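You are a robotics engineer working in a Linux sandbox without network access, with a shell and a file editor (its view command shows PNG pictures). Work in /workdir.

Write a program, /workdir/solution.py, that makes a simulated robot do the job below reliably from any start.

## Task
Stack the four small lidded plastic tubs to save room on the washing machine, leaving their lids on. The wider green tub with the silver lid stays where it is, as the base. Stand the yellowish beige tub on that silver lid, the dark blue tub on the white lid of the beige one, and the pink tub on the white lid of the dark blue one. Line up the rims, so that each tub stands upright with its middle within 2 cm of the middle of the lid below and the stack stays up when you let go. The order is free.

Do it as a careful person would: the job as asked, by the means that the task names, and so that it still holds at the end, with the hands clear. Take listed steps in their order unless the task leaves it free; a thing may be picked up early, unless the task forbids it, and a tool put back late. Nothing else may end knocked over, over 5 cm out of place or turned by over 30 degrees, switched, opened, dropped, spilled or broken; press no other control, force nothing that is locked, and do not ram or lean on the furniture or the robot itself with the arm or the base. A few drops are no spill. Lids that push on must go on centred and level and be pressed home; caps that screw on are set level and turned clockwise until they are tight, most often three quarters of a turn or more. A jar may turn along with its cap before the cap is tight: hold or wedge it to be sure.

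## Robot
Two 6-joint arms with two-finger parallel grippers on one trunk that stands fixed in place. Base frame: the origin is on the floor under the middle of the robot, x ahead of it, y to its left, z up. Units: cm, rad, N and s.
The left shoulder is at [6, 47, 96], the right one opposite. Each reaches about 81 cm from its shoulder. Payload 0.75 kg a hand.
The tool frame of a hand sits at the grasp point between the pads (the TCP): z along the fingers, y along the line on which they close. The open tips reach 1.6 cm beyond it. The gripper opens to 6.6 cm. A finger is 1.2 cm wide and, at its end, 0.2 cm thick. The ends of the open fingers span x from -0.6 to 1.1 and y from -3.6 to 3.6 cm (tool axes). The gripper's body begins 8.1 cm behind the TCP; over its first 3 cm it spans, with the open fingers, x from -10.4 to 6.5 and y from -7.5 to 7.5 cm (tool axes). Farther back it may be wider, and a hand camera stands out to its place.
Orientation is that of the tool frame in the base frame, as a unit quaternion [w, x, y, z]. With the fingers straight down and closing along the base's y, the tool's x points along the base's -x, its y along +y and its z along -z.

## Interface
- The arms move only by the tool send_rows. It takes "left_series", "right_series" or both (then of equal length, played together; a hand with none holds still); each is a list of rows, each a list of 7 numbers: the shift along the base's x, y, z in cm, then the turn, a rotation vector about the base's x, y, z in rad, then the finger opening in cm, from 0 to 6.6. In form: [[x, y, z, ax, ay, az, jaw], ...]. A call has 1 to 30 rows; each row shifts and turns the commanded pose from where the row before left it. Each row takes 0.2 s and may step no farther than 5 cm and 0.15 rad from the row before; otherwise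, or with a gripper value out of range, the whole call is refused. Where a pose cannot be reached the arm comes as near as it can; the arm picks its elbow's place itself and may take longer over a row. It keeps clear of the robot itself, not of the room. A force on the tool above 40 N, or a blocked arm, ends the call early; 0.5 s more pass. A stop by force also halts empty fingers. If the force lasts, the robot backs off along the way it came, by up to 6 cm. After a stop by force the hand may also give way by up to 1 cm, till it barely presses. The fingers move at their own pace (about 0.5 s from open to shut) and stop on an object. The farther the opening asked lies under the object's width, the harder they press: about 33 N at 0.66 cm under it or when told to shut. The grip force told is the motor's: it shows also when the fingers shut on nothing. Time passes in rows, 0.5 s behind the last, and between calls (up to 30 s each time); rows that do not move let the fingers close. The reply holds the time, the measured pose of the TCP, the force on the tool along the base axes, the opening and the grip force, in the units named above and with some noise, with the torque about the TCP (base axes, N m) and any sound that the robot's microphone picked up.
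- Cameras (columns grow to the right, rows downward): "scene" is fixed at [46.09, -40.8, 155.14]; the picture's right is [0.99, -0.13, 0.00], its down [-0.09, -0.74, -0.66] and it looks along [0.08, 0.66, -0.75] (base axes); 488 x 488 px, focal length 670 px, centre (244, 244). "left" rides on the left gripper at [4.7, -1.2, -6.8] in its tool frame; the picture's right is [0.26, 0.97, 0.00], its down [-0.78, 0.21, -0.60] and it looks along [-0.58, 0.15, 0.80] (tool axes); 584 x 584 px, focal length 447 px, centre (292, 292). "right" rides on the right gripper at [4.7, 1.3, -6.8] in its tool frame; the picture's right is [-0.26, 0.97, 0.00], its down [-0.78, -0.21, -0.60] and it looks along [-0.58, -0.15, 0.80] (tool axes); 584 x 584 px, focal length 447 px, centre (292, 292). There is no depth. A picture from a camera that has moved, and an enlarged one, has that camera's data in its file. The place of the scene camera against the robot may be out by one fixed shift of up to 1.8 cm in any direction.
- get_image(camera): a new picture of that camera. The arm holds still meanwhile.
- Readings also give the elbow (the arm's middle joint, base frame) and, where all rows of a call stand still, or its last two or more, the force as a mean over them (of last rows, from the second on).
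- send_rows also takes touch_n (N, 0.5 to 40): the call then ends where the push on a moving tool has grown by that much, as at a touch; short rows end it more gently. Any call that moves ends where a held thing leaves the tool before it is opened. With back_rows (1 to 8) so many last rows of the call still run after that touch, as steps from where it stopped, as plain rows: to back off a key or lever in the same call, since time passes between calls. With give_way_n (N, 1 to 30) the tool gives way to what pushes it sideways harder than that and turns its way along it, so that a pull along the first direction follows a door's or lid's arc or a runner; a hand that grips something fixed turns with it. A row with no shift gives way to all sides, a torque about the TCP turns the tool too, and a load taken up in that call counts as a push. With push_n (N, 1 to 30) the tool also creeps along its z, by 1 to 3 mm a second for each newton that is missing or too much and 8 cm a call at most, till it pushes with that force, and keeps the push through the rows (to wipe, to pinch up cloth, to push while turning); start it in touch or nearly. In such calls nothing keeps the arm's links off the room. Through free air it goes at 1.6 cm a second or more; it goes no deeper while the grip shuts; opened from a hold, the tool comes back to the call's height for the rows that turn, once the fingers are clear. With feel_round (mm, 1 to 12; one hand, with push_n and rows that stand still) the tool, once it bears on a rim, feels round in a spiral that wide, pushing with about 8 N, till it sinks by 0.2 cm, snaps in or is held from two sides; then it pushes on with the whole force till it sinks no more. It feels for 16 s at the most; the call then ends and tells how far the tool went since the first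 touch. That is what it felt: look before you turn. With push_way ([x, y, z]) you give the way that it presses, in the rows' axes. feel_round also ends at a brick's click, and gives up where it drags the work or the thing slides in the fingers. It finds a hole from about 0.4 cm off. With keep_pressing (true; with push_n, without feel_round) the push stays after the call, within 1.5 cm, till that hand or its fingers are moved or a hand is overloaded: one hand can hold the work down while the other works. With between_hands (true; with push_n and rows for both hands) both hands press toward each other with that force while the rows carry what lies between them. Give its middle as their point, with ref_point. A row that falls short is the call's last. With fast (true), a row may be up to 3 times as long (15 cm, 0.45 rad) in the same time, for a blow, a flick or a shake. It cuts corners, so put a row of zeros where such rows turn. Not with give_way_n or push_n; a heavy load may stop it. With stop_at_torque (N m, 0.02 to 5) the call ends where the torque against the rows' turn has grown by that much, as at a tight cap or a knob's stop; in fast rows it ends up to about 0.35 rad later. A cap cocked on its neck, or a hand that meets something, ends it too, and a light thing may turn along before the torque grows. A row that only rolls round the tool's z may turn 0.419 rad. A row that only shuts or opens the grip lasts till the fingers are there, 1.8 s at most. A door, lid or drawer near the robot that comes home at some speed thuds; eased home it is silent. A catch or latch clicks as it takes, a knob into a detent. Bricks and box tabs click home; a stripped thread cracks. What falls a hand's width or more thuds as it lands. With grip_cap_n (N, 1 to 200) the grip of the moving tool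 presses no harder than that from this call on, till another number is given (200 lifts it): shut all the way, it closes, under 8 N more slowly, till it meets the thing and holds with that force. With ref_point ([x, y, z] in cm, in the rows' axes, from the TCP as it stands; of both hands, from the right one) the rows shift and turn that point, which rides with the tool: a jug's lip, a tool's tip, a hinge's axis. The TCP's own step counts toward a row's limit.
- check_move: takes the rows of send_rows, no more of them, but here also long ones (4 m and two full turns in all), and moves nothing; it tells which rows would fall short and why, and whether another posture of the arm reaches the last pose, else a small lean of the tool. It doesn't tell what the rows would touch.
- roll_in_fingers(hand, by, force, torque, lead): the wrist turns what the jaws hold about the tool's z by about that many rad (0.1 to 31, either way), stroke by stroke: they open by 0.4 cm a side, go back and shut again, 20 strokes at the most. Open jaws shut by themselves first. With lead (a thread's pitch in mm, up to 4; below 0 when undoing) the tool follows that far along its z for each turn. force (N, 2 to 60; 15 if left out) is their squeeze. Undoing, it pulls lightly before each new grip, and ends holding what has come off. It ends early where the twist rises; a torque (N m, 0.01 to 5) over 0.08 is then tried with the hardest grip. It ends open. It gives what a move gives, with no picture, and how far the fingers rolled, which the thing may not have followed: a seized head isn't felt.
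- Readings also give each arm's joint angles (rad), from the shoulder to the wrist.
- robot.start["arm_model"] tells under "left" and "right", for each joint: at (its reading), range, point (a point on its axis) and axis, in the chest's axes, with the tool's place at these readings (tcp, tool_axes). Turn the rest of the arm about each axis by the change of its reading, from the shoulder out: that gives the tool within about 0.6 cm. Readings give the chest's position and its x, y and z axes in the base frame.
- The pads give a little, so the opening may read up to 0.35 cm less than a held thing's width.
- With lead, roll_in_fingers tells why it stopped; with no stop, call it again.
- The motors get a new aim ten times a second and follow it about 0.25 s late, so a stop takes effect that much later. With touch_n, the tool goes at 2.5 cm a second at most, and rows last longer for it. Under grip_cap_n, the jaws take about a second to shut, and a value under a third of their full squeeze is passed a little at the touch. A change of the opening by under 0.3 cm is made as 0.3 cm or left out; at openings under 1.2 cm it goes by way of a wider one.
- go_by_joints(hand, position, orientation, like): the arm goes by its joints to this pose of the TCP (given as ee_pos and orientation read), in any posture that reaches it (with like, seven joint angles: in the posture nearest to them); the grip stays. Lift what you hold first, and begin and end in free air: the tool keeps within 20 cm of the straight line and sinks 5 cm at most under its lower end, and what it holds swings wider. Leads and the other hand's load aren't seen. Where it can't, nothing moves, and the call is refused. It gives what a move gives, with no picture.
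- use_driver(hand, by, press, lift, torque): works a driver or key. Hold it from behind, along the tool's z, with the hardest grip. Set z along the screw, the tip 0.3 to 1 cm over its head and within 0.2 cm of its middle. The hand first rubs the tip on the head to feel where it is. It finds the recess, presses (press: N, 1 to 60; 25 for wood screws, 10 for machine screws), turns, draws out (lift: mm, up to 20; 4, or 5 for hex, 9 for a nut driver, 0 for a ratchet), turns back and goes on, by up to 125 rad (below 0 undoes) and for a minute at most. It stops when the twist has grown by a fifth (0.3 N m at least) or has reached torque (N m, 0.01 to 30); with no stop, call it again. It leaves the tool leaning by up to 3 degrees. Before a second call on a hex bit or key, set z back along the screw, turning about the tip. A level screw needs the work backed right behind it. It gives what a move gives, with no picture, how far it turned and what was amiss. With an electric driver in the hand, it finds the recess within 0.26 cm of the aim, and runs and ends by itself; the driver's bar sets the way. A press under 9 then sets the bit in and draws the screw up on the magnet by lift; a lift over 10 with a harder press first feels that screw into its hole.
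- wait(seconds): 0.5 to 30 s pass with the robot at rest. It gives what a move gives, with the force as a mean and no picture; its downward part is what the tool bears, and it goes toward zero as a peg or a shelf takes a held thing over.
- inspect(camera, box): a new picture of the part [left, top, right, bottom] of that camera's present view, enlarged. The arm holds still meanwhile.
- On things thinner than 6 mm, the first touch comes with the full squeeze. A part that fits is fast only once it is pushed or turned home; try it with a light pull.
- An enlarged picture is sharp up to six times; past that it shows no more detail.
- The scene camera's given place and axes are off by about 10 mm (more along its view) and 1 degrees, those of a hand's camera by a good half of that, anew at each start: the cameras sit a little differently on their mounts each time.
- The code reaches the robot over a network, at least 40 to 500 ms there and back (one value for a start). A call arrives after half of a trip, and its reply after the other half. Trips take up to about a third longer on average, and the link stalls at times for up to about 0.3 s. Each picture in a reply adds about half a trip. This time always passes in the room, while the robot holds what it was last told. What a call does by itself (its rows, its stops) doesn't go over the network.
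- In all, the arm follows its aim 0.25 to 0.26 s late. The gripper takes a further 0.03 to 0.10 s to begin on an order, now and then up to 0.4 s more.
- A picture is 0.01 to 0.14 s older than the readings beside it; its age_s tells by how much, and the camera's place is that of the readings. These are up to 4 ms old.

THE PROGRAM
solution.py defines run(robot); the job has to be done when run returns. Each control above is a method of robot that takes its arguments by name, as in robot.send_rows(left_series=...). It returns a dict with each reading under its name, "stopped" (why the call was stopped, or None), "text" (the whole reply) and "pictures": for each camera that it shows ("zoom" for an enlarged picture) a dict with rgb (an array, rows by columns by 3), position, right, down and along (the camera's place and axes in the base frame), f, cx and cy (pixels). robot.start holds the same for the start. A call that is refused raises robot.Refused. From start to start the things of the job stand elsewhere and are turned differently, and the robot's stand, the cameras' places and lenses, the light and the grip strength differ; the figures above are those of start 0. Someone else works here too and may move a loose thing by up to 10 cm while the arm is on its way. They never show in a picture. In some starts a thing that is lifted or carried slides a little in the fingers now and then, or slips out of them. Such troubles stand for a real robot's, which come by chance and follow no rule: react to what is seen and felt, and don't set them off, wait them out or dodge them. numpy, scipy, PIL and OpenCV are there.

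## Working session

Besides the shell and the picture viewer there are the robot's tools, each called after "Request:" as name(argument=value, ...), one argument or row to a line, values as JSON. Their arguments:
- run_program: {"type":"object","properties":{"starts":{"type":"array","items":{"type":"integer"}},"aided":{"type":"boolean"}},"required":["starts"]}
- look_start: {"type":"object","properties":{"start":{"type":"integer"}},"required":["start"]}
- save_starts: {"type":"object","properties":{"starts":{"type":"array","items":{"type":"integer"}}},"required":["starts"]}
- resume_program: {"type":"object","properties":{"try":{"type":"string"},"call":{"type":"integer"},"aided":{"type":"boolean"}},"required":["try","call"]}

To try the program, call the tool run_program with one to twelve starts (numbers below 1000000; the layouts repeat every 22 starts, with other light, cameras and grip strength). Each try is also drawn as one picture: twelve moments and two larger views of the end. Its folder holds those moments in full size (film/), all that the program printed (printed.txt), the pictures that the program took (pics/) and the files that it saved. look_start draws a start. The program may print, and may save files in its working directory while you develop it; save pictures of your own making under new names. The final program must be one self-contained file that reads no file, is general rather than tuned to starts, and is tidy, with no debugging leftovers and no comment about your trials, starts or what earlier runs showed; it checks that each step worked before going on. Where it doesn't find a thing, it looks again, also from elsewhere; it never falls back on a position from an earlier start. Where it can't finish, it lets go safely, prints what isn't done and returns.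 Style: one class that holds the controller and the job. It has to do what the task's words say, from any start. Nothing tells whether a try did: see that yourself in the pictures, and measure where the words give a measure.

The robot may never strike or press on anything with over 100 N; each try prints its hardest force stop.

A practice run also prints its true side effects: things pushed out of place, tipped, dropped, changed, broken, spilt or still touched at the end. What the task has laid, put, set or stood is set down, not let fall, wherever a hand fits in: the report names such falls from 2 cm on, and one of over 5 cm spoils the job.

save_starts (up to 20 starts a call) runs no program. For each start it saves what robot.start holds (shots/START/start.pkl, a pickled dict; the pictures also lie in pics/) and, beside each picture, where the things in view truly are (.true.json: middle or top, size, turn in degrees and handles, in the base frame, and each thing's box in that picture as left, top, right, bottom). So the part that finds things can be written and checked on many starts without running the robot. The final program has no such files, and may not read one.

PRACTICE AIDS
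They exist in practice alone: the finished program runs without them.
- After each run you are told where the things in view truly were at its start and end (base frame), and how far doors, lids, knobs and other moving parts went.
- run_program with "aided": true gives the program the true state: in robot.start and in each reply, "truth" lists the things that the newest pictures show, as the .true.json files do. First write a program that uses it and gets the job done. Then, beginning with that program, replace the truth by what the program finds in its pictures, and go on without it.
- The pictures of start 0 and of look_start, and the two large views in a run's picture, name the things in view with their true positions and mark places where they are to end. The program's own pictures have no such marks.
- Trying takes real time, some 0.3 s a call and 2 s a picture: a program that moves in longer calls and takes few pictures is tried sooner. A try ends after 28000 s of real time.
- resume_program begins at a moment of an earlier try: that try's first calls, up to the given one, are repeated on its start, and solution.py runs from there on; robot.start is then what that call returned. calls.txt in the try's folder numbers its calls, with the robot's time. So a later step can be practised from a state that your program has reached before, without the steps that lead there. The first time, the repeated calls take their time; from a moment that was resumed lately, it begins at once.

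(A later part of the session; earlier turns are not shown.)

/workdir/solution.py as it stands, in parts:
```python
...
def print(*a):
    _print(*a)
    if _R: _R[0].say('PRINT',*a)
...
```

```bash
cd /workdir/dev; sed -n 780,1200p main.py
```

```text
        commands = np.array(commands)
        commands[1:, FOREARM] = 0
        poses = [arm_pose(arm, command) for command in commands]
        rows = []
        for a, b in zip(poses, poses[1:] + poses[-1:]):
            step = np.concatenate([b.position - a.position, turn_vector(b.axes @ a.axes.T)])
            count = int(max(np.linalg.norm(step[:3]) / 4.8, np.linalg.norm(step[3:]) / 0.14)) + 1
            rows += [[*(step / count).tolist(), arm.jaw]] * count
        self.loosen(arm.side + " joints", 0.0005 + 0.004 * np.minimum(np.abs(aim - start), 0.5))
        self.send(arm, rows)
        arm.command, went, arm.going = commands[-1], arm.going, going
        if free and aim[ELBOW] > STRETCHED_ELBOW:
            if np.linalg.norm(self.tool(arm).position - self.tool(arm, aim).position) > 2.0:
                arm.command = None
                raise Setback(f"the {arm.side} arm is held up on its way")
            surprise = (self.angles(arm) - aim) * (aim != start) * (PLAY > 0)
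            play = np.clip(arm.play - 0.25 * going * surprise * (going != went), 0.4 * PLAY, 2 * PLAY)
            arm.sag, arm.play = arm.sag + 0.7 * surprise + going * (play - arm.play), play

    def send(self, arm, rows):
        for first in range(0, len(rows), 30):
            reply = self.call("send_rows", grip_cap_n=SQUEEZE, **{arm.side + "_series": rows[first:first + 30]})
            if reply["stopped"] or "out of reach" in reply["text"]:
                arm.command = None
                raise Setback(f"the {arm.side} arm's move is cut short: {reply['stopped'] or 'out of reach'}")

    def set_jaw(self, arm, opening):
        arm.jaw = opening
        self.send(arm, [[0, 0, 0, 0, 0, 0, opening]] * 3)

    def lookout(self, arm, target, distance=30.0, swing=0.0):
        """A place high up between the shoulder and a target, swung by so much toward the other arm."""
        span = np.linalg.norm((target - arm.shoulder)[:2])
        way = turn(UP * swing * -np.sign(arm.shoulder[1])) @ outward(arm, target)
        ground = arm.shoulder * (1, 1, 0) + way * np.clip(span - distance, 26, 76 - distance)
        return ground + UP * (self.table().position[2] + 24)

    def peer(self, arm, swing):
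        """Look from a lookout, with the fingers straight down, at where this arm passes on its way to the tubs."""
        spot, target = self.lookout(arm, self.middle(), 35, swing) + 2 * UP, self.lookout(arm, self.middle(), 18, -0.1)
        angles = self.solve(arm, self.angles(arm), TCP, spot, upward(0.0), 12)
        pose, wanted = arm_pose(arm, angles), target - spot
        ahead = -pose.axes[:, 0]
        angles[ROLL] += np.arctan2(np.cross(ahead, wanted)[2], ahead[:2] @ wanted[:2]) * pose.gain[5, ROLL]
        self.follow(arm, [angles], 3.0)
        return self.look(arm)

    def park(self, arm, target=None):
        """Take a hand to the lookout from which it watches this target, or the middle of the work."""
        spot = self.lookout(arm, self.middle() if target is None else target)
        if np.linalg.norm(self.tool(arm).position - spot) > 3:
            self.move(arm, [spot], upward(0.4), pace=2.5)
            self.take_command(arm)

    # ------------------------------------------------------------ planning

    def slack(self, arm, positions, tilt):
        """By how much the farthest of these places of the TCP lies within reach."""
        span = np.linalg.norm((positions - arm.shoulder)[..., :2], axis=-1) - arm.hand * np.sin(tilt)
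        return arm.reach - np.hypot(span, positions[..., 2] - arm.shoulder[2] + arm.hand * np.cos(tilt)).max()

    def clearance(self, points, ignore):
        """How near these points come to the other things."""
        cells = np.round(points - self.room.corner).astype(int).reshape(-1, 3)
        least = self.room.distance[tuple(np.clip(cells, 0, np.array(self.room.distance.shape) - 1).T)].min()
        for name in set(self.tubs) - {ignore}:
            offset = points - self.foot(name)
            beside = np.linalg.norm(offset[..., :2], axis=-1) - TUBS[name].radius
            least = min(least, np.maximum(beside, offset[..., 2] - TUBS[name].height).min())
        return least

    def swept(self, arm, waypoints, tilt):
        """The points that the gripper passes through as its TCP follows the waypoints."""
        positions = along_path(waypoints, 2.5)
        ahead = outward(arm, positions)[:, None]
        x, y, z = self.gripper.T[..., None]
        return (positions[:, None] + ahead * (z * np.sin(tilt) - x * np.cos(tilt)) + np.cross(UP, ahead) * y
                - UP * (x * np.sin(tilt) + z * np.cos(tilt)))

    def way_in(self, arm, grip):
        """Waypoints from the lookout down to a grip."""
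        behind = grip + STAND_OFF * (SLOPE * UP - outward(arm, grip))
        return [self.lookout(arm, self.middle()), behind + HOVER * UP, behind, grip]

    def carrying_height(self, name, start, goal):
        """The least height at which a tub's foot passes clear of everything from above start to above goal."""
        ring = TUBS[name].radius * np.array([[np.cos(a), np.sin(a), 0] for a in np.arange(0, 6.2, 0.52)])
        for height in max(start[2], goal[2] + HOVER) + np.arange(0, 24, 1.5):
            line = along_path([np.append(start[:2], height), np.append(goal[:2], height)], 1.5)
            if self.clearance(line[:, None] + ring, name) > 2.0 and height > start[2] + 2.0:
                break
        return height

    def plan_leg(self, name, goal, base):
        """The least risky arm and tilt to take a tub's foot to goal, which is on base or on the table."""
        best, start, lift = Record(risk=np.inf), self.foot(name), TUBS[name].grip * UP
        task = dict(name=name, goal=goal, base=base, leeway=1 if base else 2)
        height = self.carrying_height(name, start, goal)
        over = [np.append(foot[:2], height) + lift for foot in (start, goal)]
        for arm in self.arms.values():
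            waypoints = np.array([*self.way_in(arm, start + lift), *over, *self.way_in(arm, goal + lift)[::-1]])
            for tilt in TILTS:
                taking, carrying = self.slack(arm, start + lift, tilt), self.slack(arm, waypoints, tilt)
                risk = (1 + ((tilt - 0.7) / 0.45) ** 4 + 0.5 * max(3.8 - taking, 0) + 0.2 * max(3.8 - carrying, 0)
                        + 2 * max(0.5 - carrying, 0))
                if carrying > -0.8 and risk < best.risk:
                    risk += 1.5 * max(1.8 - self.clearance(self.swept(arm, waypoints, tilt), name), 0) ** 2
                    if risk < best.risk:
                        best = Record(risk=risk, arm=arm, tilt=tilt, **task)
        return best

    def stopovers(self, name):
        """Places to stand a tub for a while, each with the tub whose lid it is: None for the table."""
        spots = [np.append(spot, self.table().position[2]) for spot in self.spots]
        places = [(spot, None) for spot in spots if self.clearance(spot + np.outer([1, 4], UP), name) > 6.0]
        lids = [(self.top(other), other) for other in self.waiting(name)[1:] if self.uppermost(other) == other]
        return [place for place in lids + places if np.linalg.norm(place[0] - self.foot(name)) > 3.0]

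    def waiting(self, name):
        """This tub and those that come after it in the stack."""
        return list(TUBS)[list(TUBS).index(name):]

    def plan(self, name, base):
        """The next leg: this tub's way onto its base, or a tub's way to a stopover if that makes it much safer."""
        if base is None:
            legs = [self.plan_leg(name, place, None) for place, support in self.stopovers(name) if not support]
            return min(legs, key=lambda leg: leg.risk, default=Record(risk=np.inf))
        best = self.plan_leg(name, self.top(base), base)
        least = best.risk - self.detours[name]
        for mover in [other for other in self.waiting(name) if self.uppermost(other) == other and least > 2.8]:
            tub, home = self.tubs[mover], self.tubs[mover].position
            for place, support in self.stopovers(mover):
                tub.position = home + place - self.foot(mover)
                onward = self.plan_leg(name, self.top(base), base).risk + (1.5 if support else 0.5)
                tub.position = home
                if onward + 1 < least:
                    leg = self.plan_leg(mover, place, support)
                    if leg.risk + onward < least:
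                        best, least = leg, leg.risk + onward
        return best

    # ------------------------------------------------------------ the job

    def survey(self):
        """Look over the top from several places, farther about while a tub is missing, and map the other things."""
        views = []
        for swings in ((-0.15, -0.5, 0.25), (-0.8, 0.55)):
            for arm in self.arms.values():
                tool = self.tool(arm)
                self.move(arm, [tool.position + UP * max(WASHER_HEIGHT + 25 - tool.position[2], 0)], UP @ tool.axes)
                views += [self.peer(arm, swing) for swing in swings]
                self.park(arm)
                views.append(self.look(arm))
            missing = self.lost | set(TUBS).difference(*(view.seen for view in views))
            if not missing:
                self.map_room(views)
                return
        raise Setback(f"cannot find the {' and the '.join(sorted(missing))} tub")

    def offset(self, name, base):
        """How far a tub stands from the middle of the lid of base; endless if it does not stand on it."""
        on_base = not self.lost & {name, base} and self.tubs[name].support == base
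        return np.linalg.norm((self.foot(name) - self.foot(base))[:2]) if on_base else np.inf

    def uppermost(self, name):
        above = [other for other, tub in self.tubs.items() if tub.support == name]
        return self.uppermost(above[0]) if above else name

    def next_transfer(self):
        """The tub to take next and its base (None to clear it out of the way), or None when all is stacked."""
        for base, name in zip(TUBS, list(TUBS)[1:]):
            if self.offset(name, base) > LINED_UP:
                for blocker in (self.uppermost(name), self.uppermost(base)):
                    if blocker not in (name, base):
                        return blocker, None
                return name, base
        return None

    def pick(self, leg):
        """Bring the open fingers round the tub from behind and above, steered by the hand camera, and shut them."""
        arm, name, up, lift = leg.arm, leg.name, upward(leg.tilt), TUBS[leg.name].grip * UP
        planned = {other: self.foot(other) for other in self.tubs}

        def aim(back):
            for other, foot in planned.items():
                if other in self.lost or np.linalg.norm(self.foot(other) - foot) > 1.5:
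                    raise Setback(f"the {other} tub is not where it was")
            return self.foot(name) + lift + back * (SLOPE * UP - unit(np.cross(self.tool(arm).axes[:, 1], UP)))

        self.move(arm, [self.way_in(arm, planned[name] + lift)[1]], up)
        self.look_with_both()
        for back, sideways, along in ((STAND_OFF, 0.4, 1.0), (3.0, 0.12, 0.6), (0.0, 0.2, 0.4)):
            for _ in range(3):
                self.move(arm, [aim(back)], up, pace=0.7)
                self.loosen(name, [0.15, 0.15, 0, 0, 0, 0])
                seen = self.sees(arm, name)
                miss = aim(back) - self.tool(arm).position
                if seen and abs(miss @ self.tool(arm).axes[:, 1]) < sideways and np.linalg.norm(miss) < along:
                    break
            if not seen or np.linalg.norm(miss) > 2 * along:
                raise Setback(f"the fingers do not get round the {name} tub")
        arm.origin = Record(name=name, arm=arm, goal=self.foot(name), base=self.tubs[name].support, leeway=3)
        self.set_jaw(arm, 0.0)
        self.hold(arm, name)

    def feel_hold(self, arm):
        """Feel that the tub is still in the fingers, where it may have crept a little."""
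        if self.width(arm) < HOLDING:
            raise Setback(f"the {arm.held} tub is not in the fingers")
        self.loosen(arm.held, [0.1, 0.1, 0.1, 0.015, 0.015, 0])

    def check_hold(self, arm):
        self.feel_hold(arm)
        if not self.sees(arm, arm.held):
            raise Setback(f"the {arm.held} tub is not seen in the fingers")
        foot, axis = self.hold_on(arm)
        if np.linalg.norm(foot + axis * TUBS[arm.held].grip) > MOST_SLIDE:
            raise Setback(f"the {arm.held} tub has slid in the fingers")

    def bring(self, arm, waypoints, pace):
        """Take the held tub's foot along the waypoints, upright."""
        foot, axis = self.hold_on(arm)
        self.move(arm, waypoints, axis, foot, pace)

    def lift(self, leg):
        """Raise the gripped tub straight up, and see that it comes along."""
        self.check_hold(leg.arm)
        start = self.foot(leg.name)
        for height, pace in ((start[2] + 2, 0.7), (self.carrying_height(leg.name, start, leg.goal), 1.2)):
            self.bring(leg.arm, [np.append(start[:2], height)], pace)
            self.check_hold(leg.arm)

    def landing(self, leg):
        """Where the held tub is to stand, how it and the joints go for each cm that it sinks onto that place, and
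        by how much it has to lean to get there."""
        arm, goal = leg.arm, self.top(leg.base) if leg.base else leg.goal
        foot, axis = self.hold_on(arm)
        frame = attach(self.tool(arm, self.solve(arm, self.angles(arm), foot, goal + HOVER * UP, axis, 12)), foot)
        lean = np.linalg.norm((frame.axes @ axis)[:2])
        if lean > 0.13 * leg.leeway:
            raise Setback(f"the place for the {leg.name} tub is out of reach")
        way = frame.gain[:3, self.part[arm.side + " joints"]] @ sinking(1, 1)
        return Record(goal=goal, way=way / -way[2], step=sinking(1, 1) / -way[2], lean=lean)

    def carry(self, leg):
        """Take the held tub across and down to just over its place."""
        landing, start = self.landing(leg), self.foot(leg.name)
        hover = landing.goal - HOVER * landing.way
        height = self.carrying_height(leg.name, start, landing.goal)
        waypoints = [np.append(start[:2], height)] * bool(height > start[2] + 0.8) + [np.append(hover[:2], height)]
        self.bring(leg.arm, waypoints + [hover] * bool(height > hover[2] + 1.0), 1.6)

    def set_down(self, leg):
        """Line the held tub up under the other hand's camera, lower it till it is seen or felt to stand, let go."""
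        arm, name, stalls, base_seen = leg.arm, leg.name, 0, not leg.base
        for attempt in range(16):
            self.feel_hold(arm)
            sighted = self.look_with_both()
            seen, base_seen = name in sighted, base_seen or leg.base in sighted
            if leg is not arm.origin and (not seen or leg.base in self.lost):
                raise Setback(f"the {name} tub or its place is lost from sight")
            landing, tolerance = self.landing(leg), leg.leeway * (1 + attempt / 5)
            height = self.foot(name)[2] - landing.goal[2]
            miss = np.linalg.norm(self.foot(name) + height * landing.way - landing.goal)
            lean = np.linalg.norm(self.pose(name).axes[:2, 2]) - landing.lean
            standing = height < 0.7 if stalls else base_seen and height < 0.15
            if miss > 3.0:
                self.carry(leg)
            elif seen and (miss > min(0.35 * tolerance, 1.2) or lean > 0.05 * tolerance):
                self.bring(arm, [landing.goal - HOVER * landing.way], 1.0)
                stalls = 0
            elif (seen and standing) or (stalls > 1 and leg is arm.origin):
                return self.let_go(arm)
            elif stalls > 2 or height < -1.5:
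                break
            else:
                depth = max(height - 1.0 if height > 1.8 else height + 0.3, 0.8) if seen else 1.0
                level = self.tool(arm).position[2]
                self.follow(arm, [self.angles(arm) + depth * landing.step], 0.3, free=False)
                stalls = stalls + 1 if level - self.tool(arm).position[2] < 0.45 * depth else 0
        raise Setback(f"the {name} tub does not get down onto its place")

    def let_go(self, arm):
        """Open the fingers and draw them back. The tub stands where it was held, or below if it has slipped out."""
        name, foot, slipped = arm.held, self.foot(arm.held), self.width(arm) < HOLDING
        self.set_jaw(arm, OPEN)
        arm.held = None
        self.stand(name, foot, 3.0 if slipped else 0.5)
        self.back_out(arm)

    def back_out(self, arm):
        """Draw the open fingers up and back from what is between them."""
        angles = self.angles(arm)
        away = angles - sinking(0.13, 0.02) + 0.2 * np.eye(6)[WRIST]
        self.follow(arm, in_arches([angles, away]), 0.8, free=False)

    def transfer(self, name, base):
        """Do the next leg of what it takes to get this tub onto its base."""
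        leg = self.plan(name, base)
        if leg.risk > 12:
            self.survey()
            raise Setback(f"there is no safe way to take the {name} tub")
        self.park(self.other(leg.arm), leg.goal)
        self.pick(leg)
        self.lift(leg)
        self.carry(leg)
        self.set_down(leg)
        self.detours[name] += (leg.name, leg.base) != (name, base)

    def clear_hands(self):
        """Put back what a hand still holds, and take both hands out of the way, open."""
        for arm in self.arms.values():
            if arm.held and self.width(arm) < HOLDING:
                self.lost.add(arm.held)
                self.let_go(arm)
            elif arm.held:
                if np.linalg.norm(self.foot(arm.held) - arm.origin.goal) > HOVER + 1:
                    self.carry(arm.origin)
                self.set_down(arm.origin)
            elif self.clearance(self.tool(arm).position[None], None) < 2.5:
                self.set_jaw(arm, OPEN)
                self.back_out(arm)
            self.park(arm)

    def take_stock(self):
        """See all the tubs, with the hands out of the way."""
        if self.room:
            self.clear_hands()
        if not self.room or self.look_with_both() != set(TUBS) or self.lost:
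            self.survey()

    def give_up(self):
        """Put down what is still held, and say what is not done."""
        for _ in range(3 if self.room else 0):
            try:
                self.take_stock()
                break
            except (Setback, self.robot.Refused) as setback:
                print(f"Setback: {setback}.")
        for base, name in zip(TUBS, list(TUBS)[1:]):
            if self.offset(name, base) > LINED_UP:
                print(f"Not done: the {name} tub does not stand in the middle of the {base} tub's lid.")

    def run(self):
        for _ in range(MOST_ROUNDS):
            try:
                self.take_stock()
                transfer = self.next_transfer()
                if transfer is None:
                    offsets = (f"{self.offset(name, base):.1f}" for base, name in zip(TUBS, list(TUBS)[1:]))
                    print(f"The tubs are stacked, {', '.join(offsets)} cm off the middles of the lids below.")
                    return
                self.transfer(*transfer)
            except (Setback, self.robot.Refused) as setback:
                print(f"Setback: {setback}.")
        self.give_up()


def run(robot):
    TubStacker(robot).run()
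```

```bash
cd /workdir; cp dev/main.py solution.py; python -c "import ast,sys; ast.parse(open('solution.py').read()); print('ok')"; grep -n "open(\|truth\|pickle\|import" solution.py
```

```text
ok
7:from types import SimpleNamespace as Record
9:import cv2
10:import numpy as np
11:from scipy import ndimage
12:from scipy.spatial.transform import Rotation
```

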